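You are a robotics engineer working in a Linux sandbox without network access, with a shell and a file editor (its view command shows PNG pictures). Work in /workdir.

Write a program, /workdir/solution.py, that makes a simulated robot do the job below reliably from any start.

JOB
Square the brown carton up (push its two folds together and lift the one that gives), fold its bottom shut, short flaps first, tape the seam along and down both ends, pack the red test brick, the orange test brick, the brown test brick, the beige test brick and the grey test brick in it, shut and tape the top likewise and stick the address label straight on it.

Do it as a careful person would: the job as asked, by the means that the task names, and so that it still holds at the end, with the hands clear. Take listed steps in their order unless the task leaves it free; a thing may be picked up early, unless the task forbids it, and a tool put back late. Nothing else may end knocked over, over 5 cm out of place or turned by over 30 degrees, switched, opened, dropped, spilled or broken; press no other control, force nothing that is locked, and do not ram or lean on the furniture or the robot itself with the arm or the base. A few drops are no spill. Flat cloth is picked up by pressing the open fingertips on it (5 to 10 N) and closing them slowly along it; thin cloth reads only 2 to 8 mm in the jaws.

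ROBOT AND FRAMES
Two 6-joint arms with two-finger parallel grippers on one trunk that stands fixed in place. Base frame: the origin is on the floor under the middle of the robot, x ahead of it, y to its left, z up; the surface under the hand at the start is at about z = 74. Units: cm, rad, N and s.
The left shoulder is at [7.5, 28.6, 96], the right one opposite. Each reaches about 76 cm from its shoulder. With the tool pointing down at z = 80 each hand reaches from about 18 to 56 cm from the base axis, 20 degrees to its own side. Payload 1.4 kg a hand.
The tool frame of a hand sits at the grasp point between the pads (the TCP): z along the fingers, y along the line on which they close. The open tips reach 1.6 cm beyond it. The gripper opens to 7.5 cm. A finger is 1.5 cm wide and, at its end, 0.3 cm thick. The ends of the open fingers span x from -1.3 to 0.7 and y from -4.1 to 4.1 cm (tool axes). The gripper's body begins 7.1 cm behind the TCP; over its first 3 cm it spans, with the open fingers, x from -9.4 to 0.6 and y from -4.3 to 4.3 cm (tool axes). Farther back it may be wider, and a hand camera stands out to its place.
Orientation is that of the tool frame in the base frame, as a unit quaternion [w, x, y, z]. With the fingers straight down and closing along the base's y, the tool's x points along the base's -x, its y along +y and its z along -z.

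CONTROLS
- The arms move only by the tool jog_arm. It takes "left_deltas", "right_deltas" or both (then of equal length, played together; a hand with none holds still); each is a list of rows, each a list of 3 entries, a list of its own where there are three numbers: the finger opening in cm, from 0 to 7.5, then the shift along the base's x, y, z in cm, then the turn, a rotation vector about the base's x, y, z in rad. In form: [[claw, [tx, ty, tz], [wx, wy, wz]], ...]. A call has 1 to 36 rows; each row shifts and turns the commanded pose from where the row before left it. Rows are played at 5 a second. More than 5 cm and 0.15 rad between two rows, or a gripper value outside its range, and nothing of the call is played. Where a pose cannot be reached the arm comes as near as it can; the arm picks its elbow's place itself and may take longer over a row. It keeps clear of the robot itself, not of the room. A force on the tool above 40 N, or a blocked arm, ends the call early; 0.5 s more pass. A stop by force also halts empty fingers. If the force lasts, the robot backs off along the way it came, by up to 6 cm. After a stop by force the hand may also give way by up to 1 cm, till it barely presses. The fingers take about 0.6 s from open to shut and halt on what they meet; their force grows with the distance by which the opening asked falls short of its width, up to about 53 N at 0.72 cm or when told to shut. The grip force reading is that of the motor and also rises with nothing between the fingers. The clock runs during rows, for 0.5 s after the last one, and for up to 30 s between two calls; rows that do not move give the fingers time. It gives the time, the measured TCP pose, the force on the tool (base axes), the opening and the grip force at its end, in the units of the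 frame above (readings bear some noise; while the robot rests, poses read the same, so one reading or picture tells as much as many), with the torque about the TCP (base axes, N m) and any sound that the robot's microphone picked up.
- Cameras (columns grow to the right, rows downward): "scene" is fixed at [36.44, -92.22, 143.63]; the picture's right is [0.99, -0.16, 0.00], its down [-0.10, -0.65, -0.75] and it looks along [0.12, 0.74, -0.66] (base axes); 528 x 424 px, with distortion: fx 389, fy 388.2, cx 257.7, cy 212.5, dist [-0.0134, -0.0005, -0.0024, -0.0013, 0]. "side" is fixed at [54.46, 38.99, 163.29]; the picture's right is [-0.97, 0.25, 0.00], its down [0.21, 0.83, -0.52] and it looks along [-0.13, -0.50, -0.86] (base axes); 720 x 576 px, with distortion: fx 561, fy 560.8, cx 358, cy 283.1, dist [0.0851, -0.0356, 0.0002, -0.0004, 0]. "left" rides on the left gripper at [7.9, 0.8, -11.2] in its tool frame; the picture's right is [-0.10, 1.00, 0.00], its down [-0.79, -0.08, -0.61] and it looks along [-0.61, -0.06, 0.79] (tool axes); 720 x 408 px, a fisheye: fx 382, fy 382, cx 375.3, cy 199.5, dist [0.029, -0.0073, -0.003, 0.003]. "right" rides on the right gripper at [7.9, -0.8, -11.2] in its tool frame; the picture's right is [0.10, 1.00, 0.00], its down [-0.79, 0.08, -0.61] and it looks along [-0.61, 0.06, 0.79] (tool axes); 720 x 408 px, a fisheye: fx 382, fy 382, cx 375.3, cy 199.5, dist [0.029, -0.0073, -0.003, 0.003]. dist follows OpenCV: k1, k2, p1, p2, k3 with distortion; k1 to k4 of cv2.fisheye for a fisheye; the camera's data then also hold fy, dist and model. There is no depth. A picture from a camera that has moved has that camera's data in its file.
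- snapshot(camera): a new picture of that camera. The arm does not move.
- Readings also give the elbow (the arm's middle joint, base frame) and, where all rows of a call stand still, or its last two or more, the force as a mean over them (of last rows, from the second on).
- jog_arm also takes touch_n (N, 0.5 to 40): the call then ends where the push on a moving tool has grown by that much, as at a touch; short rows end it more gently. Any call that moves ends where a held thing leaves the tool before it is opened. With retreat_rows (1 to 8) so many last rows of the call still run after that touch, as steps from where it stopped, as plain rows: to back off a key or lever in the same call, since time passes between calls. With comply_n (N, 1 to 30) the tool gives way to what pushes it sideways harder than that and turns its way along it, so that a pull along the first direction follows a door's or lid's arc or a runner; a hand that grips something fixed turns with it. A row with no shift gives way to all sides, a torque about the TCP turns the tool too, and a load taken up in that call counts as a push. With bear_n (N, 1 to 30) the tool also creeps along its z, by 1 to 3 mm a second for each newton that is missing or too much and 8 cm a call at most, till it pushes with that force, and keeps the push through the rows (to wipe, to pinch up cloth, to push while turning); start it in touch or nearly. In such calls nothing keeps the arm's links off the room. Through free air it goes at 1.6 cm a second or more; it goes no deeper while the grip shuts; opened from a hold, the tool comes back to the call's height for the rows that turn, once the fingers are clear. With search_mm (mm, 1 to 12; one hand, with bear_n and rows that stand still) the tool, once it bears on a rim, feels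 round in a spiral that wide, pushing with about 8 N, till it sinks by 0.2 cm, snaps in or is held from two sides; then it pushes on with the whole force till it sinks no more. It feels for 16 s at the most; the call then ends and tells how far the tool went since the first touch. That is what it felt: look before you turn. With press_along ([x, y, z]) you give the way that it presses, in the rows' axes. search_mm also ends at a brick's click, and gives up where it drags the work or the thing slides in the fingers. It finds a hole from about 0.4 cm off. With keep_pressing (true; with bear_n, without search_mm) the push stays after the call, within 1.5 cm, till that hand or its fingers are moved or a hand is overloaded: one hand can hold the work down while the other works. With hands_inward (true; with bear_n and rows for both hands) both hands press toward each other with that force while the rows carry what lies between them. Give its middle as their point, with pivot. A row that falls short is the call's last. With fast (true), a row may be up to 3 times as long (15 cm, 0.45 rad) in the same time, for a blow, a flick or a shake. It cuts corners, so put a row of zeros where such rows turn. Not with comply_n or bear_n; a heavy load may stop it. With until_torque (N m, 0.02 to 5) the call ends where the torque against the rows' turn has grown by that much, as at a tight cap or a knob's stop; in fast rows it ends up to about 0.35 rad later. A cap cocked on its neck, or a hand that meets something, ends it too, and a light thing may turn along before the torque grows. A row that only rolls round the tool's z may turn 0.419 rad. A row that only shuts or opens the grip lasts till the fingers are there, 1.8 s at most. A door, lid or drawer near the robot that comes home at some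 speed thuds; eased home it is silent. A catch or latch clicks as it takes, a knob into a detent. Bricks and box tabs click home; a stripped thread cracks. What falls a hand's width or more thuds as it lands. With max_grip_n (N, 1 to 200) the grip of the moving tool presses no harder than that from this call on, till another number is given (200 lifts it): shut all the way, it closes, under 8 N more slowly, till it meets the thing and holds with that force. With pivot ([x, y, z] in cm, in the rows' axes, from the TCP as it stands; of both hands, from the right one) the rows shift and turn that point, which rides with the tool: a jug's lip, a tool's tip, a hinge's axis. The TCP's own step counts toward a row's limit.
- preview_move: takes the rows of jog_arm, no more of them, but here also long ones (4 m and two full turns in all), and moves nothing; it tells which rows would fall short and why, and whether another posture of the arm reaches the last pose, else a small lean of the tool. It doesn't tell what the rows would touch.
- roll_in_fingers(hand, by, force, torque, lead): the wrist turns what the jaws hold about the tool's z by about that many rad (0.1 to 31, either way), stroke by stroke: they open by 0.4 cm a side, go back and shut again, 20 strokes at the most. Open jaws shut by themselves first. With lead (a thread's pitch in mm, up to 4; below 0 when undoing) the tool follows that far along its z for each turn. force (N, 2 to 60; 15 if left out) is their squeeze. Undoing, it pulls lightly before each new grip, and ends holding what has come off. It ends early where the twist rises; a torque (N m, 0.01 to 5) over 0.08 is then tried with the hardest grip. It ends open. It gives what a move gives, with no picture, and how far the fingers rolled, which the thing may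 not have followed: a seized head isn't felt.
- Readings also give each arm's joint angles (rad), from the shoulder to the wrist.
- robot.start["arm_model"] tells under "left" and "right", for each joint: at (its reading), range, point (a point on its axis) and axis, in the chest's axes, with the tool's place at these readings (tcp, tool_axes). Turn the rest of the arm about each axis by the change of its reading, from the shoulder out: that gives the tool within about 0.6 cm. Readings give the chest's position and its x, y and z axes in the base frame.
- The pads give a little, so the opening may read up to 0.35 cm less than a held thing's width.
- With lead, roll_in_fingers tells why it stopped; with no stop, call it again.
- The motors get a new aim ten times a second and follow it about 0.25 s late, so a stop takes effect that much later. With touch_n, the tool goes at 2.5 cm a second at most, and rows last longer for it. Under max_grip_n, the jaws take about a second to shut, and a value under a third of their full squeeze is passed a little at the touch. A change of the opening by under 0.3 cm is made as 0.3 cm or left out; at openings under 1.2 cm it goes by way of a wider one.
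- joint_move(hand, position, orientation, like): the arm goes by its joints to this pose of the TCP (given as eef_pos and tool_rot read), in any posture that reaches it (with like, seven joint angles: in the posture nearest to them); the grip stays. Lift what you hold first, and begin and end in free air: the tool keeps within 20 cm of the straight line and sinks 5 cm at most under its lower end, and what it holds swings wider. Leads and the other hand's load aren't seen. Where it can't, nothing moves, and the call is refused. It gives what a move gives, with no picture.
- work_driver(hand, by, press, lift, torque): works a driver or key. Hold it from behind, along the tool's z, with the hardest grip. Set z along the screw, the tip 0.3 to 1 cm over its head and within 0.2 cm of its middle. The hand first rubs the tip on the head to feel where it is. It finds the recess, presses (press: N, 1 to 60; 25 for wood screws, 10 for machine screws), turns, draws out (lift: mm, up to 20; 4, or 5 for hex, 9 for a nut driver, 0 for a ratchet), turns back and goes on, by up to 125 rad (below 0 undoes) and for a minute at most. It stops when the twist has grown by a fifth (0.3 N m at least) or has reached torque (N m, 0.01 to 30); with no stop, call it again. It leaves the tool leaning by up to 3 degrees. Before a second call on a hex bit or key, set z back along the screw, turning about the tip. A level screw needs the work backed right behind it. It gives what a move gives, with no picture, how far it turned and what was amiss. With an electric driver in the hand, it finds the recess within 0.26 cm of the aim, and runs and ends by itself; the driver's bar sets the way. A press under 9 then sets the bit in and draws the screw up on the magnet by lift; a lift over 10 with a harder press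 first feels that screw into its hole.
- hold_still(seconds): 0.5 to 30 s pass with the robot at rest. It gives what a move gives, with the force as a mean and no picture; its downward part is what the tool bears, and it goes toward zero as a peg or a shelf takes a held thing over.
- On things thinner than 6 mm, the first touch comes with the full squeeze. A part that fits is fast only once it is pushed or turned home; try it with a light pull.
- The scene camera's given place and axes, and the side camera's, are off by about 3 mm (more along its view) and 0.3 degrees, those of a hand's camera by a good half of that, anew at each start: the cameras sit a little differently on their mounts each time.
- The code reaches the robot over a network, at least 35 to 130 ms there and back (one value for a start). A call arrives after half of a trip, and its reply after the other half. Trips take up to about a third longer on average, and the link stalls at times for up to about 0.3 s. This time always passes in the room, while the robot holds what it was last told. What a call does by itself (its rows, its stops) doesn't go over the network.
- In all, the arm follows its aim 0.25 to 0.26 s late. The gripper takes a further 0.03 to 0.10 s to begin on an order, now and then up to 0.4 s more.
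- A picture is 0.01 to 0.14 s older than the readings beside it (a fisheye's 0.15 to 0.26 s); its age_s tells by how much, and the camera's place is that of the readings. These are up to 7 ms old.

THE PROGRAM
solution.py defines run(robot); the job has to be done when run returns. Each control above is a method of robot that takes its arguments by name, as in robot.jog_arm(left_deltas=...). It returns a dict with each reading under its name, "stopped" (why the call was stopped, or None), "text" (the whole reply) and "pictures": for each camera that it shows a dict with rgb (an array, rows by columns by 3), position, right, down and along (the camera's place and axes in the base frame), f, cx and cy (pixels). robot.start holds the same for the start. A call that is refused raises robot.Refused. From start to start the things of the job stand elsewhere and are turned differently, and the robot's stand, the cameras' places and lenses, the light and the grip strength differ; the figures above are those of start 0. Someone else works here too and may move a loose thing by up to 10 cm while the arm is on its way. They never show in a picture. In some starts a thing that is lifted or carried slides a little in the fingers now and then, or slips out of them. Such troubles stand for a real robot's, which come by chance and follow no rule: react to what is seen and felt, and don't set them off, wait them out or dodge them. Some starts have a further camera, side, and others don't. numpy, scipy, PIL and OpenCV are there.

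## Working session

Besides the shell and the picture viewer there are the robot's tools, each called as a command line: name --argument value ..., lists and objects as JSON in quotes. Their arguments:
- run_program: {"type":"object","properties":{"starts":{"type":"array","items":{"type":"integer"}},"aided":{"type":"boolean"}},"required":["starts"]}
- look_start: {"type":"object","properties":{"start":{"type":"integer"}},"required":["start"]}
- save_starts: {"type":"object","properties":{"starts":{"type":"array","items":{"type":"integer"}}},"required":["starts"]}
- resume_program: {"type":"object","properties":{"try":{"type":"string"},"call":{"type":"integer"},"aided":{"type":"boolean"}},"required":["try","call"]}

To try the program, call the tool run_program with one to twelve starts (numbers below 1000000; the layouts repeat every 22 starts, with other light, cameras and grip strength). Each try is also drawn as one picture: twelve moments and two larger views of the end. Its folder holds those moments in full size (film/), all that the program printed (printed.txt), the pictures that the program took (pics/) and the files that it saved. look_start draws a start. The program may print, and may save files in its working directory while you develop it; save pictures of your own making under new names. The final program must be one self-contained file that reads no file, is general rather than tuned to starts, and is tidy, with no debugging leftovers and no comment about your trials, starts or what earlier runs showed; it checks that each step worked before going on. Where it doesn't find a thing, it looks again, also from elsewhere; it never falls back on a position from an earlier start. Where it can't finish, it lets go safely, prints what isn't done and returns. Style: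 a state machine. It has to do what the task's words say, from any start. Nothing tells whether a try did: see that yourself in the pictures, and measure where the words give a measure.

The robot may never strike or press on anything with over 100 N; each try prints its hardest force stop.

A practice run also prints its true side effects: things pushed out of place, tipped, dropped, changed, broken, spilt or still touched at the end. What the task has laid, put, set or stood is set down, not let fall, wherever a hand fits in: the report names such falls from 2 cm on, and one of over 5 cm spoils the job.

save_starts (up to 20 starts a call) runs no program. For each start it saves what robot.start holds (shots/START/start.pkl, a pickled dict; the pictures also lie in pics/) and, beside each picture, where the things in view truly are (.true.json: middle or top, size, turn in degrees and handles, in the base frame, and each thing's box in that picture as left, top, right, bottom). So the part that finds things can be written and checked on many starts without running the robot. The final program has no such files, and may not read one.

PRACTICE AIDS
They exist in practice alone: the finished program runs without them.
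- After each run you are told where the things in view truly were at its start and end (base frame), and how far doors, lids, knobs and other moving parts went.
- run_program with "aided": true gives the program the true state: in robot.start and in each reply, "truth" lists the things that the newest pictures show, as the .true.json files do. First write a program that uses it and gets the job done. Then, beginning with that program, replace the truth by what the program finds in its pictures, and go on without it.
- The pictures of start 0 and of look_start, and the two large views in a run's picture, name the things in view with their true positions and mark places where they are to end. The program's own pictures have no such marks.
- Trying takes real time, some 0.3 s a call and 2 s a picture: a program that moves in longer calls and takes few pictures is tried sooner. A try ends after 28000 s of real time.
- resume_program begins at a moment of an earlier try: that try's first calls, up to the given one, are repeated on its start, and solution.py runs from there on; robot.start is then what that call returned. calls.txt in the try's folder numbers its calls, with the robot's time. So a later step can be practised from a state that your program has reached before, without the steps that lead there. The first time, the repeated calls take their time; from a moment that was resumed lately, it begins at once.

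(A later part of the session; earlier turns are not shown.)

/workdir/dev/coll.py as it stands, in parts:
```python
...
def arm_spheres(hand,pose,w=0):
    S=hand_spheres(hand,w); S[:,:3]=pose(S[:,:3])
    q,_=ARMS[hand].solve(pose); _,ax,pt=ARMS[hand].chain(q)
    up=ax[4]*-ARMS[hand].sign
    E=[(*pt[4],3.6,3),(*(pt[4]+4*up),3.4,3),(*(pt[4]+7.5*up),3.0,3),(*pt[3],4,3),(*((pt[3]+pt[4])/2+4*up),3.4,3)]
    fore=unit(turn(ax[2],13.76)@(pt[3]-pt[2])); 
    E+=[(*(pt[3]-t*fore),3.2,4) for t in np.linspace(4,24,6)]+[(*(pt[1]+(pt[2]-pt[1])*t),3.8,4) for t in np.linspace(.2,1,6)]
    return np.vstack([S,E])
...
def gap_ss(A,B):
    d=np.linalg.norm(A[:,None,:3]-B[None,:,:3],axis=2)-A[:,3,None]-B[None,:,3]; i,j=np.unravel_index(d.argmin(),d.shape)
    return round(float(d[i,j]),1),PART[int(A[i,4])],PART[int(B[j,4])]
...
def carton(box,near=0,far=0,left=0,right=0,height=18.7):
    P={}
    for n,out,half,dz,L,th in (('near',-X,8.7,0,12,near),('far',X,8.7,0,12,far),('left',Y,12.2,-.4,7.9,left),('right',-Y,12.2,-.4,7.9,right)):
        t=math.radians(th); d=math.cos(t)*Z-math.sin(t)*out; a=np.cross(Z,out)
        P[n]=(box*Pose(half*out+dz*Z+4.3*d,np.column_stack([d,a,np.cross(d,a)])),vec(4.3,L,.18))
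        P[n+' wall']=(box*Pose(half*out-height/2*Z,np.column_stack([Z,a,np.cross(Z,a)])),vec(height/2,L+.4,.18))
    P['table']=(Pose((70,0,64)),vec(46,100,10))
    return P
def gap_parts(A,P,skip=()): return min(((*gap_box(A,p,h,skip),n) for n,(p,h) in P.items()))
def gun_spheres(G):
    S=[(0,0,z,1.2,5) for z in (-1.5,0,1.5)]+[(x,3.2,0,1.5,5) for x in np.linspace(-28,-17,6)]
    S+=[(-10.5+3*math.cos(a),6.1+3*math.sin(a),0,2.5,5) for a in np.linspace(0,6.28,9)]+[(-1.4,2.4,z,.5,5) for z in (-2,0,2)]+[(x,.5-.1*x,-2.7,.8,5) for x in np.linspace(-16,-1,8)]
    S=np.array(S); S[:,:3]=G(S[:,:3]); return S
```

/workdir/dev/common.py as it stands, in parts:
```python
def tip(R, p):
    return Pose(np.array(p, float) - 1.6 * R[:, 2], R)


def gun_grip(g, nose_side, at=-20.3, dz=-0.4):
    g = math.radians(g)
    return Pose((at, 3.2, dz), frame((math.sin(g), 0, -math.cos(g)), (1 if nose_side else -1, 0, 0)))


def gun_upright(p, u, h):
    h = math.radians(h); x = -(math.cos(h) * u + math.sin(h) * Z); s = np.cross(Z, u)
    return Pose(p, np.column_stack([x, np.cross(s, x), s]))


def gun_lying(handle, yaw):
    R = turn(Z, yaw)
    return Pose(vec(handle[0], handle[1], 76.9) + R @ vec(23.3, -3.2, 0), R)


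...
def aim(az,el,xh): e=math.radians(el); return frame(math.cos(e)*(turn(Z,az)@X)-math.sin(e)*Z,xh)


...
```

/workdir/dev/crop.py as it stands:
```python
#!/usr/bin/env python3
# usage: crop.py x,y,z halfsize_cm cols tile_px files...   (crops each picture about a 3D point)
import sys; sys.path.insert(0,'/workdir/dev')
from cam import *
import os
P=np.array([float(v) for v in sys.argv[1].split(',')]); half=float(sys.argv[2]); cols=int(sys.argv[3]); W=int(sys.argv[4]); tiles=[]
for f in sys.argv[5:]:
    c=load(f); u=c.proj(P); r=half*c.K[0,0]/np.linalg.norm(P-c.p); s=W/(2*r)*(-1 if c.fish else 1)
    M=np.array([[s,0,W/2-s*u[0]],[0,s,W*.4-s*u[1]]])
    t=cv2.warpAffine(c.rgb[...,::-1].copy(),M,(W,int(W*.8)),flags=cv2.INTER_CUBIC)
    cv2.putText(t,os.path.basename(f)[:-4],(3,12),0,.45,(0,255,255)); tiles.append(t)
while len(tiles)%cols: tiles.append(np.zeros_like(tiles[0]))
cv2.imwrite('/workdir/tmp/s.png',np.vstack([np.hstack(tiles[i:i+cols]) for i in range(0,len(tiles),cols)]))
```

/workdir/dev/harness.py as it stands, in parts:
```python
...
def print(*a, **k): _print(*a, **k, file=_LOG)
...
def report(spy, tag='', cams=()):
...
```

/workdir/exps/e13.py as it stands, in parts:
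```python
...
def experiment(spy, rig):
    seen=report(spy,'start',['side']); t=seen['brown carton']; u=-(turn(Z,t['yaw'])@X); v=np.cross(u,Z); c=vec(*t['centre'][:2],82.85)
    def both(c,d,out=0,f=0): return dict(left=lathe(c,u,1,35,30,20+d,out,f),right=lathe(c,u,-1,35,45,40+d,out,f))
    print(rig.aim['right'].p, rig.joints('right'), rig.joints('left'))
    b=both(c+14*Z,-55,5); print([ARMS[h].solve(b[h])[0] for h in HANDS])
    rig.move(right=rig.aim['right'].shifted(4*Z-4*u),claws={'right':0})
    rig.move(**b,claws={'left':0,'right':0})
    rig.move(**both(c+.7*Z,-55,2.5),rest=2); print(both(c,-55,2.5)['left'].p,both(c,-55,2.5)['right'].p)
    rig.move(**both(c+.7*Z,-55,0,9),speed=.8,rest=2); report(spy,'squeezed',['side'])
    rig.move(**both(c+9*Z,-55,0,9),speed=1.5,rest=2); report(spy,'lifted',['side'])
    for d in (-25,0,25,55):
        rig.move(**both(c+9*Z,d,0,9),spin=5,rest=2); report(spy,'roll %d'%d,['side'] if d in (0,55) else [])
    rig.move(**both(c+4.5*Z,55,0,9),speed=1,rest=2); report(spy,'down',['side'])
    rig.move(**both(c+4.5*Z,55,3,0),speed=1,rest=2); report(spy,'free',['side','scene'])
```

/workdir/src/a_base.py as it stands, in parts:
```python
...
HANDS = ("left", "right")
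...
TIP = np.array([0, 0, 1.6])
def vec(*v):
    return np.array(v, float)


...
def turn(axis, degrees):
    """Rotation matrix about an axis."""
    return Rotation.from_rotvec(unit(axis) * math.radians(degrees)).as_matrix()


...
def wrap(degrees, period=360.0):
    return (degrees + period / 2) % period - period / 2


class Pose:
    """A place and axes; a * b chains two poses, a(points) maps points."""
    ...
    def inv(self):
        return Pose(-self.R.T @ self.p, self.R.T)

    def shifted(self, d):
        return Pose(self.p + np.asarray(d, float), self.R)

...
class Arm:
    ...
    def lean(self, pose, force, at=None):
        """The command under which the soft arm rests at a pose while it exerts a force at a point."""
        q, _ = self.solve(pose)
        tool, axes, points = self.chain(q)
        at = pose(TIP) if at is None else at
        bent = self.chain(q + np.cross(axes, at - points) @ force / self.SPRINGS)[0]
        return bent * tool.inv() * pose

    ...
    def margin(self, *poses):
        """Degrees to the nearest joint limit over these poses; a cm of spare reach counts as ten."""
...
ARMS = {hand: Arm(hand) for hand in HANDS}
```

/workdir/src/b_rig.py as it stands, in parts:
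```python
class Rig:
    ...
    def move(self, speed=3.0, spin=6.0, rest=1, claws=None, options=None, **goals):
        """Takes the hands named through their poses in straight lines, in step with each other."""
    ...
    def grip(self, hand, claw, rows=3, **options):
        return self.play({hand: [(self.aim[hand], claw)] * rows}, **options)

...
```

resume_program --try "038_start4" --call 161 --aided true

```text
start 4: the program ran to its end; ended at 492 s after 9 calls; force stops 0; side effects: carton gun is still touched; picture: runs/040_start4/film.png
truly, at the start (base frame, cm): brown carton middle [47.0, -11.5, 74.2], turned -90.0 degrees; test brick middle [41.1, 32.6, 75.6], turned -29.0 degrees; brown carton inside top [42.5, -11.5, 82.8], turned -90.0 degrees; test brick middle [56.7, 25.4, 75.6], turned 179.0 degrees; test brick middle [41.7, 8.1, 75.6], turned 173.0 degrees; test brick middle [36.0, 24.0, 75.6], turned 2.0 degrees; test brick middle [38.1, 16.0, 75.6], turned 20.0 degrees; address label middle [58.5, 13.0, 81.5], turned -90.0 degrees; brown carton left bottom flap middle [38.0, -8.0, 74.9], turned to 0.0 degrees (shut 90.0, open 0.0); brown carton front bottom flap middle [37.6, -11.5, 74.2], turned to 0.0 degrees (shut 90.0, open 0.0); brown carton left wall middle [47.0, -8.0, 74.9], turned to 2.0 degrees (shut 90.0, open 0.0); brown carton back bottom flap middle [37.6, -28.5, 75.2], turned to 0.0 degrees (shut 90.0, open 0.0); brown carton right bottom flap middle [38.0, -32.0, 74.5], turned to -0.0 degrees (shut 90.0, open 0.0); brown carton left top flap middle [56.0, -8.0, 74.9], turned to 0.0 degrees (shut 90.0, open 0.0); brown carton back wall middle [47.0, -28.5, 75.2], turned to 178.0 degrees (shut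 90.0, open 0.0); label feeder middle [61.1, 13.0, 77.7], turned -90.0 degrees
truly, at the end (base frame, cm): brown carton middle [33.2, -25.9, 87.6], turned -91.0 degrees; test brick middle [41.1, 32.6, 75.6], turned -29.0 degrees; brown carton inside top [41.9, -26.0, 92.1], turned -91.0 degrees; test brick middle [56.7, 25.4, 75.6], turned 179.0 degrees; test brick middle [41.7, 8.1, 75.6], turned 173.0 degrees; test brick middle [36.0, 24.0, 75.6], turned 2.0 degrees; test brick middle [38.1, 16.0, 75.6], turned 20.0 degrees; address label middle [58.5, 13.0, 81.5], turned -90.0 degrees; red tape gun middle [42.8, 1.0, 109.4], turned -90.0 degrees; brown carton left bottom flap middle [41.9, -18.3, 92.3], turned to 90.0 degrees (shut 90.0, open 0.0); brown carton left wall middle [42.1, -14.0, 87.6], turned to 88.4 degrees (shut 90.0, open 0.0); label feeder middle [61.1, 13.0, 77.7], turned -90.0 degrees; brown carton front bottom flap middle [37.6, -25.9, 92.7], turned to 90.2 degrees (shut 90.0, open 0.0); brown carton back bottom flap middle [46.3, -26.5, 92.7], turned to 90.2 degrees (shut 90.0, open 0.0); brown carton left top flap middle [42.1, -14.0, 78.7], turned to -0.0 degrees (shut 90.0, open 0.0); brown carton back wall middle [50.6, -26.6, 87.6], turned to 91.6 degrees (shut 90.0, open 0.0)
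truly, parts that move: brown carton left bottom flap turns from 90 (shut) to 0 (open) degrees: 0 at the start, 0 to 90.2 on the way, 90 at the end; brown carton front bottom flap turns from 90 (shut) to 0 (open) degrees: 0 at the start, 0 to 90.3 on the way, 90.2 at the end; brown carton left wall turns from 90 (shut) to 0 (open) degrees: 2 at the start, 2 to 88.4 on the way, 88.4 at the end; brown carton back bottom flap turns from 90 (shut) to 0 (open) degrees: 0 at the start, 0 to 90.3 on the way, 90.2 at the end; brown carton right bottom flap turns from 90 (shut) to 0 (open) degrees: -0 at the start, -0 to 90.1 on the way, 90.1 at the end; brown carton left top flap turns from 90 (shut) to 0 (open) degrees: 0 at the start, 0 to 0 on the way, -0 at the end; brown carton back wall turns from 90 (shut) to 0 (open) degrees: 178 at the start, 91.6 to 178 on the way, 91.6 at the end; brown carton right wall turns from 90 (shut) to 0 (open) degrees: 88.4 at the start, 88.4 to 88.4 on the way, 88.4 at the end
```

```bash
cd /workdir && dev/o 200; ls $(dev/l)/pics | tail -20
```

```text
   TRUE light kbf 90; kw 92; fbf 90; lbf 90; ltf -0; lw 88; carton [33.4, -23.7, 87.6] yaw -92.0 tilt 90; pe gun [42.7, -6.2, 107.1] yaw -90.0 tilt 89
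   roller true [-0.  10.6  1.6] [-1.   -0.04  0.02] h 41 read [-1.4 11.4  0.5] F [-2. -9. -7.]
   TRUE edge kbf 90; kw 92; fbf 90; lbf 90; ltf -0; lw 88; carton [33.4, -23.7, 87.6] yaw -92.0 tilt 90; pe gun [42.7, -2.8, 106.4] yaw -90.0 tilt 90
   roller true [ 0.1 13.1  1.4] [-1.   -0.05 -0.  ] h 37 read [-1.6 13.7  0.3] F [-2. -9. -6.]
   TRUE down kbf 90; kw 92; fbf 90; lbf 90; ltf -0; lw 88; carton [33.2, -25.9, 87.6] yaw -91.0 tilt 90; pe gun [42.6, -4.5, 100.4] yaw -89.0 tilt 91
   roller true [ 0.2 11.6 -4.6] [-1.   -0.04 -0.02] h 37 read [-1.3 12.3 -5.8] F [ 1.  8. -4.]
   TRUE off kbf 90; kw 92; fbf 90; lbf 90; ltf -0; lw 88; carton [33.2, -25.9, 87.6] yaw -91.0 tilt 90; pe gun [42.8, -0.1, 100.4] yaw -90.0 tilt 90
   roller true [ 0.  15.8 -4.6] [-1.   -0.03 -0.  ] h 37 read [-1.7 16.8 -5.7] F [ -2. -11.  -6.]
   TRUE up kbf 90; kw 92; fbf 90; lbf 90; ltf -0; lw 88; carton [33.2, -25.9, 87.6] yaw -91.0 tilt 90; pe gun [42.8, 1.0, 109.4] yaw -90.0 tilt 90
   roller true [ 0.  17.   4.4] [-1.   -0.03 -0.  ] h 37 read [-1.5 17.7  3.4] F [ -2. -12.  -8.]
209_scene.json
209_scene.png
212_left.json
212_left.png
214_left.json
214_left.png
216_left.json
216_left.png
218_left.json
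218_left.png
```

```bash
cd /workdir && d=$(dev/l)/pics; dev/crop.py 42,-12,90 10 2 480 $d/212_left.png $d/214_left.png $d/216_left.png $d/218_left.png
```

```text
bash: dev/crop.py: Permission denied
```

View /workdir/tmp/s.png

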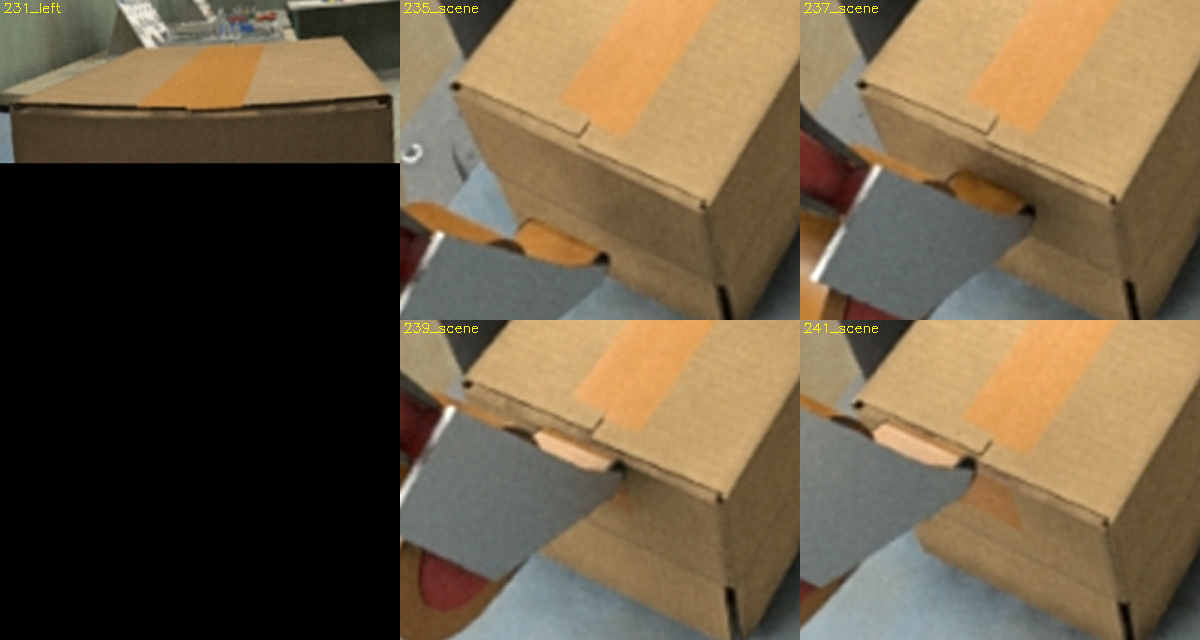

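```bash
cd /workdir && chmod +x dev/*.py; d=$(dev/l)/pics; dev/crop.py 42,-12,90 10 2 480 $d/212_left.png $d/214_left.png $d/216_left.png $d/218_left.png
```

```text
(no output)
```

View /workdir/tmp/s.png

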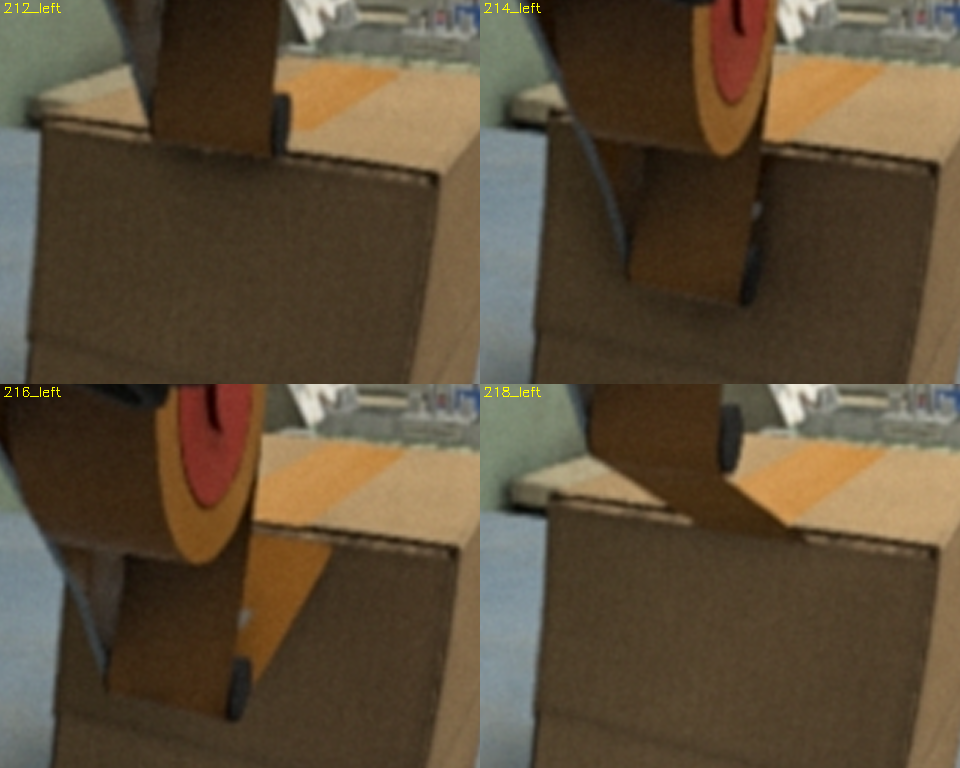

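```bash
cd /workdir; cat dev/lib.py; cat tmp/c2.py
```

```text
import sys,pickle,glob,json
sys.path.insert(0,'/workdir/dev')
for _f in sorted(glob.glob('/workdir/src/*.py')): exec(open(_f).read())
np.set_printoptions(precision=2, suppress=True, linewidth=200)
def scatter(x,y,c=None,title='',size=(300,400)):
    H,W=size; im=np.full((H,W,3),255,np.uint8); x=np.array(x); y=np.array(y)
    x0,x1,y0,y1=min(x.min(),0),max(x.max(),0),min(y.min(),0),max(y.max(),0)
    f=lambda a,b:(int(15+(a-x0)/(x1-x0+1e-9)*(W-30)),int(H-15-(b-y0)/(y1-y0+1e-9)*(H-40)))
    cv2.line(im,f(x0,0),f(x1,0),(180,180,180)); cv2.line(im,f(0,y0),f(0,y1),(180,180,180))
    for i in range(len(x)): cv2.circle(im,f(x[i],y[i]),2,(0,0,220) if c is not None and c[i] else (200,0,0),-1)
    cv2.putText(im,'%s x %.1f..%.1f y %.1f..%.1f'%(title,x0,x1,y0,y1),(4,14),0,.45,(0,0,0)); cv2.rectangle(im,(0,0),(W-1,H-1),(0,0,0)); return im
exec(open('dev/lib.py').read()); exec(open('dev/common.py').read()); exec(open('dev/coll.py').read())
R,L=ARMS['right'],ARMS['left']
for top in (92.7,84.5):
 for psi,W in ((90,(43,-26)),(105,(44,-28)),(120,(45,-29)),(135,(46,-30))):
  box=Pose((*W,top),turn(Z,psi-90)); u=box.R[:,1]; B=gun_grip(15,True,at=-19.3)
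  Gs=[gun_upright(box((0,s,z)),u,h) for s,z,h in ((12,1.5,50),(13.6,-1,42),(13.6,-6,40),(14,-6,55),(14.5,-6,70))]
  SR=[np.vstack([arm_spheres('right',G*B,2.2),gun_spheres(G)]) for G in Gs]
  mr=R.margin(*[G*B for G in Gs]); ms=R.margin(*[gun_upright(box((0,-13.6,z)),u,105)*B for z in (-6,0)])
  best=[]
  for v in (3,6):
   for s in (-6,-2,2,6):
    for az in range(-150,-70,10):
     for el in (15,25,35):
      for roll in (0,):
        P=box*tip(turn(aim(az,el,-Z)[:,2],roll)@aim(az,el,-Z),(v,s,.6)); m=L.margin(P)
        if m<8: continue
        S=arm_spheres('left',P,4); g=min(gap_ss(S,r) for r in SR); gc=gap_parts(S,carton(box,90,90,90,90,top-74),skip=(0,))
        best.append((min(g[0],gc[0]+2),g,gc,v,s,az,el,round(m)))
  best.sort(reverse=True); print(top,psi,round(mr),round(ms)); [print('   ',b[1:]) for b in best[:3]]
```

```bash
cd /workdir && cat > tmp/c3.py <<'E'
exec(open('dev/lib.py').read()); exec(open('dev/common.py').read()); exec(open('dev/coll.py').read())
R,L=ARMS['right'],ARMS['left']
for top in (92.7,84.5):
 for psi,W in ((90,(43,-27)),(100,(43,-27)),(110,(44,-28))):
  for hh in (-10,0,10,20):
   box=Pose((*W,top),turn(Z,psi-90)); u=box.R[:,1]; B=gun_grip(15,True,at=-19.3)
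   Gs=[gun_upright(box((0,s,z)),u,h) for s,z,h in ((11.5,1.4,max(hh,0)),(13.6,-1,hh),(13.6,-6,hh))]
   SR=[np.vstack([arm_spheres('right',G*B,2.2),gun_spheres(G)]) for G in Gs]
   mr=R.margin(*[G*B for G in Gs]); low=min((r[:,2]-r[:,3]).min() for r in SR)
   gcr=min(gap_parts(r[r[:,4]!=5],carton(box,90,90,90,90,top-74)) for r in SR)
   best=[]
   for v in (0,3,6):
    for s in (-6,-2,2,6):
     for az in range(-130,-30,15):
      for el in (15,30,45,60):
       for roll in (0,-90,90):
        P=box*tip(turn(aim(az,el,-Z)[:,2],roll)@aim(az,el,-Z),(v,s,.6)); m=L.margin(P)
        if m<8: continue
        S=arm_spheres('left',P,0); g=min(gap_ss(S,r) for r in SR); gc=gap_parts(S,carton(box,90,90,90,90,top-74),skip=(0,))
        best.append((min(g[0],gc[0]+2),g,gc,v,s,az,el,roll,round(m)))
   best.sort(reverse=True); print(top,psi,'h',hh,'mr',round(mr),'low',round(low,1),gcr); [print('   ',b[1:]) for b in best[:2]]
E
time python3 tmp/c3.py
```

```text
92.7 90 h -10 mr 6 low 79.4 (5.4, 'wrist', 'table')
    ((1.6, 'arm', 'arm'), (4.6, 'camera', 'near wall'), 0, 6, -40, 45, 0, 16)
    ((1.5, 'finger', 'gun'), (6.1, 'camera', 'near wall'), 0, 6, -55, 45, 0, 20)
92.7 90 h 0 mr 10 low 85.5 (11.5, 'body', 'table')
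    ((1.6, 'arm', 'arm'), (4.6, 'camera', 'near wall'), 0, 6, -40, 45, 0, 16)
    ((1.5, 'finger', 'gun'), (6.1, 'camera', 'near wall'), 0, 6, -55, 45, 0, 20)
92.7 90 h 10 mr 11 low 85.5 (13.1, 'camera', 'near wall')
    ((1.0, 'body', 'gun'), (6.1, 'camera', 'near wall'), 0, 6, -55, 45, 0, 20)
    ((0.7, 'arm', 'arm'), (1.3, 'camera', 'left wall'), 3, 2, -55, 30, 0, 35)
92.7 90 h 20 mr 13 low 85.5 (12.1, 'camera', 'near wall')
    ((-0.1, 'arm', 'arm'), (6.1, 'camera', 'near wall'), 0, 6, -55, 45, 0, 20)
    ((-0.9, 'arm', 'wrist'), (6.7, 'body', 'far'), 0, 6, -70, 45, 0, 14)
92.7 100 h -10 mr 0 low 79.8 (6.4, 'body', 'table')
    ((1.6, 'body', 'gun'), (1.3, 'camera', 'left wall'), 0, 2, -55, 30, 0, 50)
    ((1.5, 'finger', 'gun'), (6.1, 'camera', 'near wall'), 0, 6, -55, 45, 0, 23)
92.7 100 h 0 mr 14 low 85.5 (11.5, 'body', 'table')
    ((1.6, 'body', 'gun'), (1.3, 'camera', 'left wall'), 0, 2, -55, 30, 0, 50)
    ((1.5, 'finger', 'gun'), (6.1, 'camera', 'near wall'), 0, 6, -55, 45, 0, 23)
92.7 100 h 10 mr 15 low 85.5 (13.1, 'camera', 'near wall')
    ((0.9, 'finger', 'gun'), (3.5, 'camera', 'near wall'), 0, 6, -40, 30, 0, 60)
    ((0.4, 'arm', 'wrist'), (1.3, 'camera', 'left wall'), 0, 2, -55, 30, 0, 50)
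92.7 100 h 20 mr 17 low 85.5 (12.1, 'camera', 'near wall')
    ((-1.1, 'arm', 'wrist'), (3.5, 'camera', 'near wall'), 0, 6, -40, 30, 0, 60)
    ((-1.1, 'arm', 'wrist'), (2.6, 'camera', 'near wall'), 3, 6, -40, 30, 0, 56)
92.7 110 h -10 mr -11 low 80.1 (6.4, 'body', 'table')
    ((2.8, 'body', 'gun'), (3.3, 'body', 'far wall'), 6, 6, -115, 15, 0, 34)
    ((2.6, 'arm', 'body'), (2.3, 'body', 'far'), 6, 2, -115, 15, 0, 12)
92.7 110 h 0 mr 4 low 85.5 (11.5, 'body', 'table')
    ((2.8, 'body', 'gun'), (3.3, 'body', 'far wall'), 6, 6, -115, 15, 0, 34)
    ((2.6, 'arm', 'body'), (2.3, 'body', 'far'), 6, 2, -115, 15, 0, 12)
92.7 110 h 10 mr 20 low 85.5 (13.1, 'camera', 'near wall')
    ((2.5, 'body', 'gun'), (3.3, 'body', 'far wall'), 6, 6, -115, 15, 0, 34)
    ((1.7, 'body', 'gun'), (5.1, 'body', 'far'), 6, 6, -100, 30, 0, 35)
92.7 110 h 20 mr 23 low 85.5 (12.1, 'camera', 'near wall')
    ((1.1, 'arm', 'gun'), (3.3, 'body', 'far wall'), 6, 6, -115, 15, 0, 34)
    ((0.9, 'body', 'gun'), (5.1, 'body', 'far'), 6, 6, -100, 30, 0, 35)
84.5 90 h -10 mr 6 low 71.2 (-2.8, 'wrist', 'table')
    ((1.5, 'finger', 'gun'), (6.1, 'camera', 'near wall'), 0, 6, -55, 45, 0, 45)
    ((1.3, 'arm', 'arm'), (6.3, 'body', 'far'), 3, 6, -70, 60, 90, 11)
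84.5 90 h 0 mr 10 low 77.3 (3.3, 'body', 'table')
    ((1.5, 'finger', 'gun'), (6.1, 'camera', 'near wall'), 0, 6, -55, 45, 0, 45)
    ((1.3, 'body', 'gun'), (3.1, 'camera', 'left wall'), 0, 2, -70, 30, 0, 57)
84.5 90 h 10 mr 11 low 77.3 (7.2, 'body', 'table')
    ((1.0, 'body', 'gun'), (6.3, 'body', 'far'), 3, 6, -70, 60, 90, 11)
    ((1.0, 'body', 'gun'), (6.1, 'camera', 'near wall'), 0, 6, -55, 45, 0, 45)
84.5 90 h 20 mr 13 low 77.3 (10.9, 'body', 'table')
    ((0.1, 'arm', 'arm'), (4.1, 'camera', 'left wall'), 3, 6, -40, 45, 0, 24)
    ((-0.1, 'body', 'gun'), (6.1, 'camera', 'near wall'), 0, 6, -55, 45, 0, 45)
84.5 100 h -10 mr -5 low 71.6 (-1.8, 'body', 'table')
    ((2.8, 'body', 'gun'), (3.3, 'body', 'far wall'), 6, 6, -115, 15, 0, 21)
    ((2.1, 'finger', 'gun'), (5.1, 'body', 'far'), 6, 6, -100, 30, 0, 32)
84.5 100 h 0 mr 7 low 77.3 (3.3, 'body', 'table')
    ((2.8, 'body', 'gun'), (3.3, 'body', 'far wall'), 6, 6, -115, 15, 0, 21)
    ((2.1, 'finger', 'gun'), (5.1, 'body', 'far'), 6, 6, -100, 30, 0, 32)
84.5 100 h 10 mr 15 low 77.3 (7.2, 'body', 'table')
    ((1.5, 'arm', 'wrist'), (5.1, 'body', 'far'), 6, 6, -100, 30, 0, 32)
    ((1.2, 'arm', 'wrist'), (4.1, 'camera', 'left wall'), 3, 6, -40, 45, 0, 25)
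84.5 100 h 20 mr 17 low 77.3 (10.9, 'body', 'table')
    ((0.7, 'body', 'gun'), (1.3, 'camera', 'left wall'), 0, 2, -55, 30, 0, 59)
    ((0.7, 'arm', 'wrist'), (4.1, 'body', 'near'), 0, 2, -70, 45, 90, 28)
84.5 110 h -10 mr -18 low 71.9 (-1.6, 'body', 'table')
    ((3.3, 'finger', 'gun'), (5.0, 'body', 'far'), 6, 6, -115, 30, 0, 19)
    ((2.9, 'body', 'gun'), (2.3, 'body', 'far'), 6, 2, -115, 15, 0, 21)
84.5 110 h 0 mr -7 low 77.3 (3.3, 'body', 'table')
    ((3.3, 'finger', 'gun'), (5.0, 'body', 'far'), 6, 6, -115, 30, 0, 19)
    ((2.9, 'body', 'gun'), (2.3, 'body', 'far'), 6, 2, -115, 15, 0, 21)
84.5 110 h 10 mr 5 low 77.3 (7.2, 'body', 'table')
    ((3.2, 'body', 'gun'), (5.0, 'body', 'far'), 6, 6, -115, 30, 0, 19)
    ((2.8, 'body', 'gun'), (2.3, 'body', 'far'), 6, 2, -115, 15, 0, 21)
84.5 110 h 20 mr 17 low 77.3 (10.9, 'body', 'table')
    ((2.7, 'body', 'gun'), (5.0, 'body', 'far'), 6, 6, -115, 30, 0, 19)
    ((2.4, 'body', 'gun'), (3.3, 'body', 'far wall'), 6, 6, -115, 15, 0, 34)
real	0m22.671s
user	0m22.605s
sys	0m0.072s
```

```bash
cd /workdir && cat > tmp/c4.py <<'E'
exec(open('dev/lib.py').read()); exec(open('dev/common.py').read()); exec(open('dev/coll.py').read())
R,L=ARMS['right'],ARMS['left']; B=gun_grip(15,True,at=-19.3)
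for psi in (90,100,105,110,120):
 for W in ((41,-27),(41,-30),(44,-27),(44,-30)):
  row=[]
  for top in (92.7,84.5):
   box=Pose((*W,top),turn(Z,psi-90)); u=box.R[:,1]; hh=15
   Gs=[gun_upright(box((0,s,z)),u,h) for s,z,h in ((13.6,0,hh),(13.6,-6,hh))]
   SR=[np.vstack([arm_spheres('right',G*B,2.2),gun_spheres(G)]) for G in Gs]
   mr=R.margin(*[G*B for G in Gs]); ms=R.margin(*[gun_upright(box((0,-13.6,z)),u,105)*B for z in (-6,0)])
   best=[]
   for v in (3,6.5):
    for s in (2,5,8):
     for az in range(-130,-30,10):
      for el in (15,25,35,45):
        P=box*tip(aim(az,el,-Z),(v,s,.6)); m=L.margin(P)
        if m<10: continue
        S=arm_spheres('left',P,0); g=min(gap_ss(S,r) for r in SR); gc=gap_parts(S,carton(box,90,90,90,90,top-74),skip=(0,))
        best.append((min(g[0],gc[0]+1),g[1][0]+g[2][0],v,s,az,el,round(m)))
   best.sort(reverse=True); row.append((round(mr),round(ms),best[0]))
  # tailstock
  box=Pose((*W,74),turn(Z,psi-90)); best=[]
  for az in range(20,95,5):
   for el in range(0,50,5):
    Ps=[box*tip(aim(az,el,-Z),(0,-12.35,z)) for z in (11,19,7.5)]; m=R.margin(*Ps)
    if m<8: continue
    S=arm_spheres('right',Ps[2],0); S=S[np.linalg.norm(S[:,:3]-Ps[2](TIP),axis=1)>6]; q=box.inv()(S[:,:3]); g=min((-12.35-q[:,1]-S[:,3]).min(),(q[:,2]-S[:,3]).min())
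    best.append((round(g,1),az,el,round(m)))
  best.sort(reverse=True)
  ch=L.margin(*[box*tip(turn(Y,r)@aim(-90,0,-Z),(0,12.35,z)) for r,z in ((-90,11),(-90,19),(-45,19),(0,19),(45,19),(90,19))])
  print(psi,W,row,'tail',best[:1],'chuck',round(ch))
E
time python3 tmp/c4.py | sed 's/np.float64//g'
```

```text
90 (41, -27) [(10, 41, (0.9, 'aa', 3, 5, -50, 35, 50)), (10, 35, (1.4, 'aa', 3, 5, -50, 45, 31))] tail [((-9.3), 35, 5, 10)] chuck 3
90 (41, -30) [(11, 37, (0.4, 'bg', 6.5, 8, -40, 35, 26)), (11, 37, (0.7, 'aa', 3, 8, -40, 45, 27))] tail [((-12.0), 30, 5, 11)] chuck 7
90 (44, -27) [(13, 44, (0.6, 'aa', 3, 5, -50, 35, 33)), (13, 39, (0.8, 'bg', 3, 8, -40, 45, 34))] tail [((-9.5), 40, 5, 9)] chuck 7
90 (44, -30) [(15, 41, (0.0, 'aa', 3, 8, -40, 35, 29)), (15, 41, (0.5, 'bg', 3, 8, -50, 45, 13))] tail [((-12.1), 50, 10, 9)] chuck 11
100 (41, -27) [(13, 34, (1.1, 'bg', 3, 5, -50, 25, 69)), (13, 34, (2.3, 'wg', 3, 5, -50, 35, 62))] tail [((-14.9), 25, 5, 9)] chuck -3
100 (41, -30) [(15, 31, (1.1, 'aw', 6.5, 8, -110, 15, 30)), (15, 31, (2.4, 'bg', 6.5, 8, -110, 15, 30))] tail [((-17.6), 20, 5, 8)] chuck 1
100 (44, -27) [(17, 37, (1.1, 'bg', 3, 5, -50, 25, 62)), (17, 37, (2.3, 'wg', 3, 5, -50, 35, 54))] tail [((-15.4), 45, 10, 8)] chuck 1
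100 (44, -30) [(19, 34, (0.6, 'aw', 6.5, 8, -100, 15, 39)), (19, 34, (1.1, 'bg', 3, 5, -50, 25, 58))] tail [((-18.1), 45, 15, 10)] chuck 5
105 (41, -27) [(15, 31, (2.9, 'ab', 6.5, 8, -120, 15, 24)), (15, 31, (4.1, 'bg', 6.5, 8, -120, 15, 24))] tail [((-17.7), 20, 5, 8)] chuck -5
105 (41, -30) [(16, 28, (3.1, 'bg', 6.5, 8, -110, 25, 33)), (15, 28, (4.4, 'fg', 6.5, 8, -120, 25, 19))] tail [((-20.3), 35, 10, 8)] chuck 0
105 (44, -27) [(19, 33, (2.4, 'aw', 6.5, 8, -110, 15, 32)), (19, 33, (3.1, 'bg', 6.5, 8, -110, 25, 38))] tail [((-18.4), 45, 15, 9)] chuck -1
105 (44, -30) [(20, 30, (2.4, 'bg', 6.5, 8, -110, 15, 34)), (14, 30, (3.1, 'bg', 6.5, 8, -110, 25, 26))] tail [((-21.1), 40, 15, 13)] chuck 4
110 (41, -27) [(16, 28, (4.4, 'fg', 6.5, 8, -120, 25, 35)), (15, 28, (5.1, 'fg', 6.5, 8, -130, 25, 24))] tail [((-20.4), 35, 10, 8)] chuck -6
110 (41, -30) [(17, 25, (4.4, 'fg', 6.5, 8, -120, 25, 27)), (9, 25, (5.1, 'bg', 6.5, 5, -120, 25, 19))] tail [((-23.0), 35, 15, 9)] chuck -1
110 (44, -27) [(21, 30, (4.1, 'bg', 6.5, 8, -120, 15, 27)), (13, 30, (4.4, 'fg', 6.5, 8, -120, 25, 34))] tail [((-21.4), 40, 15, 13)] chuck -2
110 (44, -30) [(22, 27, (4.1, 'bg', 6.5, 8, -120, 15, 29)), (7, 27, (4.4, 'fg', 6.5, 8, -120, 25, 19))] tail [((-23.8), 35, 10, 9)] chuck 2
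120 (41, -27) [(19, 23, (5.5, 'bg', 6.5, 5, -120, 35, 28)), (2, 23, (6.5, 'bg', 6.5, 5, -130, 35, 25))] tail [((-25.7), 30, 15, 13)] chuck -6
120 (41, -30) [(19, 20, (5.3, 'ag', 6.5, 5, -130, 25, 16)), (-5, 20, (5.5, 'bg', 6.5, 5, -120, 35, 30))] tail [((-27.9), 25, 10, 9)] chuck 0
120 (44, -27) [(20, 24, (5.1, 'fg', 6.5, 8, -130, 25, 35)), (0, 24, (5.5, 'bg', 6.5, 5, -120, 35, 27))] tail [((-27.0), 30, 10, 8)] chuck -3
120 (44, -30) [(17, 22, (5.1, 'fg', 6.5, 8, -130, 25, 20)), (-7, 22, (5.2, 'fg', 6.5, 8, -130, 35, 11))] tail [((-29.5), 25, 10, 8)] chuck 3
real	0m15.315s
user	0m15.347s
sys	0m0.071s
```

```bash
cd /workdir
dev/x 39 192 <<'E'
def experiment(spy, rig):
    spy.verbose=False
    B=Pose(*spy.extra['B']); R=ARMS['right']; L=ARMS['left']
    S=gun_lying((37,-66),50)
    rig.move(left=[rig.aim['left'].shifted(5*Z),Pose((36,5,102),aim(-60,30,-Z))])
    rig.move(right=[rig.aim['right'].shifted(-6*Y),(S*B).shifted([0,0,14])],spin=5)
    rig.move(right=(S*B).shifted([0,0,3]),speed=2); rig.move(right=(S*B).shifted([0,0,.3]),speed=.7,rest=2)
    rig.grip('right',5.5); rig.move(right=rig.aim['right'].shifted(16*Z))
    seen=report(spy,'gun down',['scene','side']); t=seen['brown carton inside']
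    box=Pose((*t['top'][:2],74),turn(Z,wrap(t['yaw']+90,180))); print(box.p,t['yaw'])
    def both(v,z,f,off=0,el=30):
        return dict(left=L.lean(box*tip(aim(-65,25,-Z),(v,12.5+off,z)),box.R@vec(0,-f,.6*(f>0))),right=R.lean(box*tip(aim(32,el,-Z),(v,-12.9-off,z)),box.R@vec(0,f,.6*(f>0))))
    def arc(th,pull,f=8,low=.7):
        a=math.radians(34.6+th); r=18.65-low*math.sin(math.radians(2*min(th,90)))
        return both(8.85-pull-r*math.cos(a),r*math.sin(a),f,el=np.interp(th,[0,90],[28,50]))
    b=both(-6.5,10.6,0,3); print({h:round(ARMS[h].margin(b[h],arc(45,6)[h],arc(90,6)[h])) for h in HANDS})
    rig.move(**{h:[p.shifted(12*Z),p] for h,p in b.items()},claws={'left':0,'right':0}); report(spy,'ready',['scene'])
    rig.move(**both(-6.5,10.6,0),speed=.7); rig.move(**both(-6.5,10.6,8),speed=.7,rest=2); report(spy,'squeezed',['scene'])
    for th,pull in ((10,3),(22,6),(35,6),(50,6),(65,6),(80,6),(90,6)):
        rig.move(**arc(th,pull),speed=1,rest=2); report(spy,'th %d'%th,['scene'] if th in (35,65,90) else [])
    rig.move(**arc(90,6,f=0),speed=.7); 
    rig.move(left=rig.aim['left'].shifted(5*Y+3*Z),right=rig.aim['right'].shifted(-5*Y+3*Z),speed=1.5); seen=report(spy,'lying',['scene','side']); print(seen['brown carton inside'])
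E
```

```text
built e38
```

resume_program --try "039_start4" --call 192 --aided true

```text
start 4: the program ran to its end; ended at 572 s after 27 calls; force stops 0; side effects: none; picture: runs/041_start4/film.png
truly, at the start (base frame, cm): brown carton middle [47.0, -11.5, 74.2], turned -90.0 degrees; test brick middle [41.1, 32.6, 75.6], turned -29.0 degrees; brown carton inside top [42.5, -11.5, 82.8], turned -90.0 degrees; test brick middle [56.7, 25.4, 75.6], turned 179.0 degrees; test brick middle [41.7, 8.1, 75.6], turned 173.0 degrees; test brick middle [36.0, 24.0, 75.6], turned 2.0 degrees; test brick middle [38.1, 16.0, 75.6], turned 20.0 degrees; address label middle [58.5, 13.0, 81.5], turned -90.0 degrees; brown carton left bottom flap middle [38.0, -8.0, 74.9], turned to 0.0 degrees (shut 90.0, open 0.0); brown carton front bottom flap middle [37.6, -11.5, 74.2], turned to 0.0 degrees (shut 90.0, open 0.0); brown carton left wall middle [47.0, -8.0, 74.9], turned to 2.0 degrees (shut 90.0, open 0.0); brown carton back bottom flap middle [37.6, -28.5, 75.2], turned to 0.0 degrees (shut 90.0, open 0.0); brown carton right bottom flap middle [38.0, -32.0, 74.5], turned to -0.0 degrees (shut 90.0, open 0.0); brown carton left top flap middle [56.0, -8.0, 74.9], turned to 0.0 degrees (shut 90.0, open 0.0); brown carton back wall middle [47.0, -28.5, 75.2], turned to 178.0 degrees (shut 90.0, open 0.0); label feeder middle [61.1, 13.0, 77.7], turned -90.0 degrees
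truly, at the end (base frame, cm): brown carton middle [47.2, -20.1, 91.5], turned -85.0 degrees; test brick middle [41.1, 32.6, 75.6], turned -29.0 degrees; brown carton inside top [51.6, -19.7, 82.9], turned -85.0 degrees; test brick middle [56.7, 25.4, 75.6], turned 179.0 degrees; test brick middle [41.7, 8.1, 75.6], turned 173.0 degrees; test brick middle [36.0, 24.0, 75.6], turned 2.0 degrees; test brick middle [38.1, 16.0, 75.6], turned 20.0 degrees; address label middle [58.5, 13.0, 81.5], turned -90.0 degrees; brown carton right wall middle [48.3, -32.5, 82.9], turned to 88.4 degrees (shut 90.0, open 0.0); brown carton left wall middle [46.2, -8.2, 82.8], turned to 88.4 degrees (shut 90.0, open 0.0); brown carton right bottom flap middle [52.6, -27.8, 82.8], turned to 89.9 degrees (shut 90.0, open 0.0); brown carton left bottom flap middle [51.2, -12.1, 83.0], turned to 89.9 degrees (shut 90.0, open 0.0); brown carton right top flap middle [39.3, -33.2, 82.9], turned to 0.0 degrees (shut 90.0, open 0.0); brown carton front bottom flap middle [52.2, -19.7, 87.2], turned to 90.2 degrees (shut 90.0, open 0.0); brown carton left top flap middle [37.2, -9.0, 82.8], turned to -0.0 degrees (shut 90.0, open 0.0); label feeder middle [61.1, 13.0, 77.7], turned -90.0 degrees
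truly, parts that move: brown carton left bottom flap turns from 90 (shut) to 0 (open) degrees: 0 at the start, 0 to 90.1 on the way, 89.9 at the end; brown carton front bottom flap turns from 90 (shut) to 0 (open) degrees: 0 at the start, 0 to 90.3 on the way, 90.2 at the end; brown carton left wall turns from 90 (shut) to 0 (open) degrees: 2 at the start, 2 to 88.4 on the way, 88.4 at the end; brown carton back bottom flap turns from 90 (shut) to 0 (open) degrees: 0 at the start, 0 to 90.3 on the way, 90.1 at the end; brown carton right bottom flap turns from 90 (shut) to 0 (open) degrees: -0 at the start, -0 to 90 on the way, 89.9 at the end; brown carton left top flap turns from 90 (shut) to 0 (open) degrees: 0 at the start, 0 to 0 on the way, -0 at the end; brown carton back wall turns from 90 (shut) to 0 (open) degrees: 178 at the start, 91.6 to 178 on the way, 91.6 at the end; brown carton right wall turns from 90 (shut) to 0 (open) degrees: 88.4 at the start, 88.4 to 88.4 on the way, 88.4 at the end
```

```bash
cd /workdir && dev/o 240; d=$(dev/l)/pics; dev/crop.py 46,-25,84 26 3 400 $(ls $d/*scene.png | tail -6)
```

```text
   TRUE gun down kbf 90; fbf 90; lbf 90; ltf -0; lw 88; rtf 0; rw 88; carton [32.9, -21.4, 87.6] yaw -87.0 tilt 90; pe gun [40.8, -58.0, 76.9] yaw 52.0 tilt 0
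[ 41.6 -21.   74. ] -87.0
{'left': 34, 'right': 28}
   TRUE ready fbf 90; ftf 1; lbf 90; ltf -0; lw 88; rbf 90; rtf 0; rw 88; carton [32.9, -21.4, 87.6] yaw -87.0 tilt 90
   TRUE squeezed fbf 90; ftf 1; lbf 90; ltf -0; lw 88; rbf 90; rtf 0; rw 88; carton [33.0, -21.0, 87.7] yaw -88.0 tilt 90
   TRUE th 10 fbf 90; ftf 1; lbf 90; ltf -0; lw 88; rbf 90; rtf 0; rw 88; carton [32.8, -20.9, 90.5] yaw -88.0 tilt 99
   TRUE th 22 fbf 90; ftf 1; lbf 90; ltf -0; lw 88; rbf 90; rtf 0; rw 88; carton [33.3, -20.8, 92.7] yaw -88.0 tilt 108
   TRUE th 35 fbf 90; ftf 1; lbf 90; ltf -0; lw 88; rbf 90; rtf 0; rw 88; carton [37.8, -20.9, 94.7] yaw -88.0 tilt 121
   TRUE th 50 fbf 90; ftf 1; lbf 90; ltf -0; lw 88; rbf 90; rtf 0; rw 88; carton [43.3, -20.6, 95.9] yaw -88.0 tilt 136
   TRUE th 65 kbf 90; fbf 90; ftf 1; lbf 90; ltf -0; lw 88; rbf 90; rtf 0; rw 88; carton [51.0, -20.1, 93.4] yaw -87.0 tilt 159
   TRUE th 80 fbf 90; ftf 1; lbf 90; ltf -0; lw 88; rbf 90; rtf 0; rw 88; carton [55.6, -20.0, 92.3] yaw -87.0 tilt 159
   TRUE th 90 fbf 90; ftf 1; lbf 90; ltf -0; lw 88; rbf 90; rtf 0; rw 88; carton [59.0, -19.9, 91.8] yaw -88.0 tilt 151
   TRUE lying kbf 90; fbf 90; lbf 90; ltf -0; lw 88; rbf 90; rtf 0; rw 88; carton [47.2, -20.1, 91.5] yaw -85.0 tilt 180
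{'name': 'brown carton inside', 'top': [51.6, -19.7, 82.9], 'size': [22.8, 15.8], 'yaw': -85.0}
```

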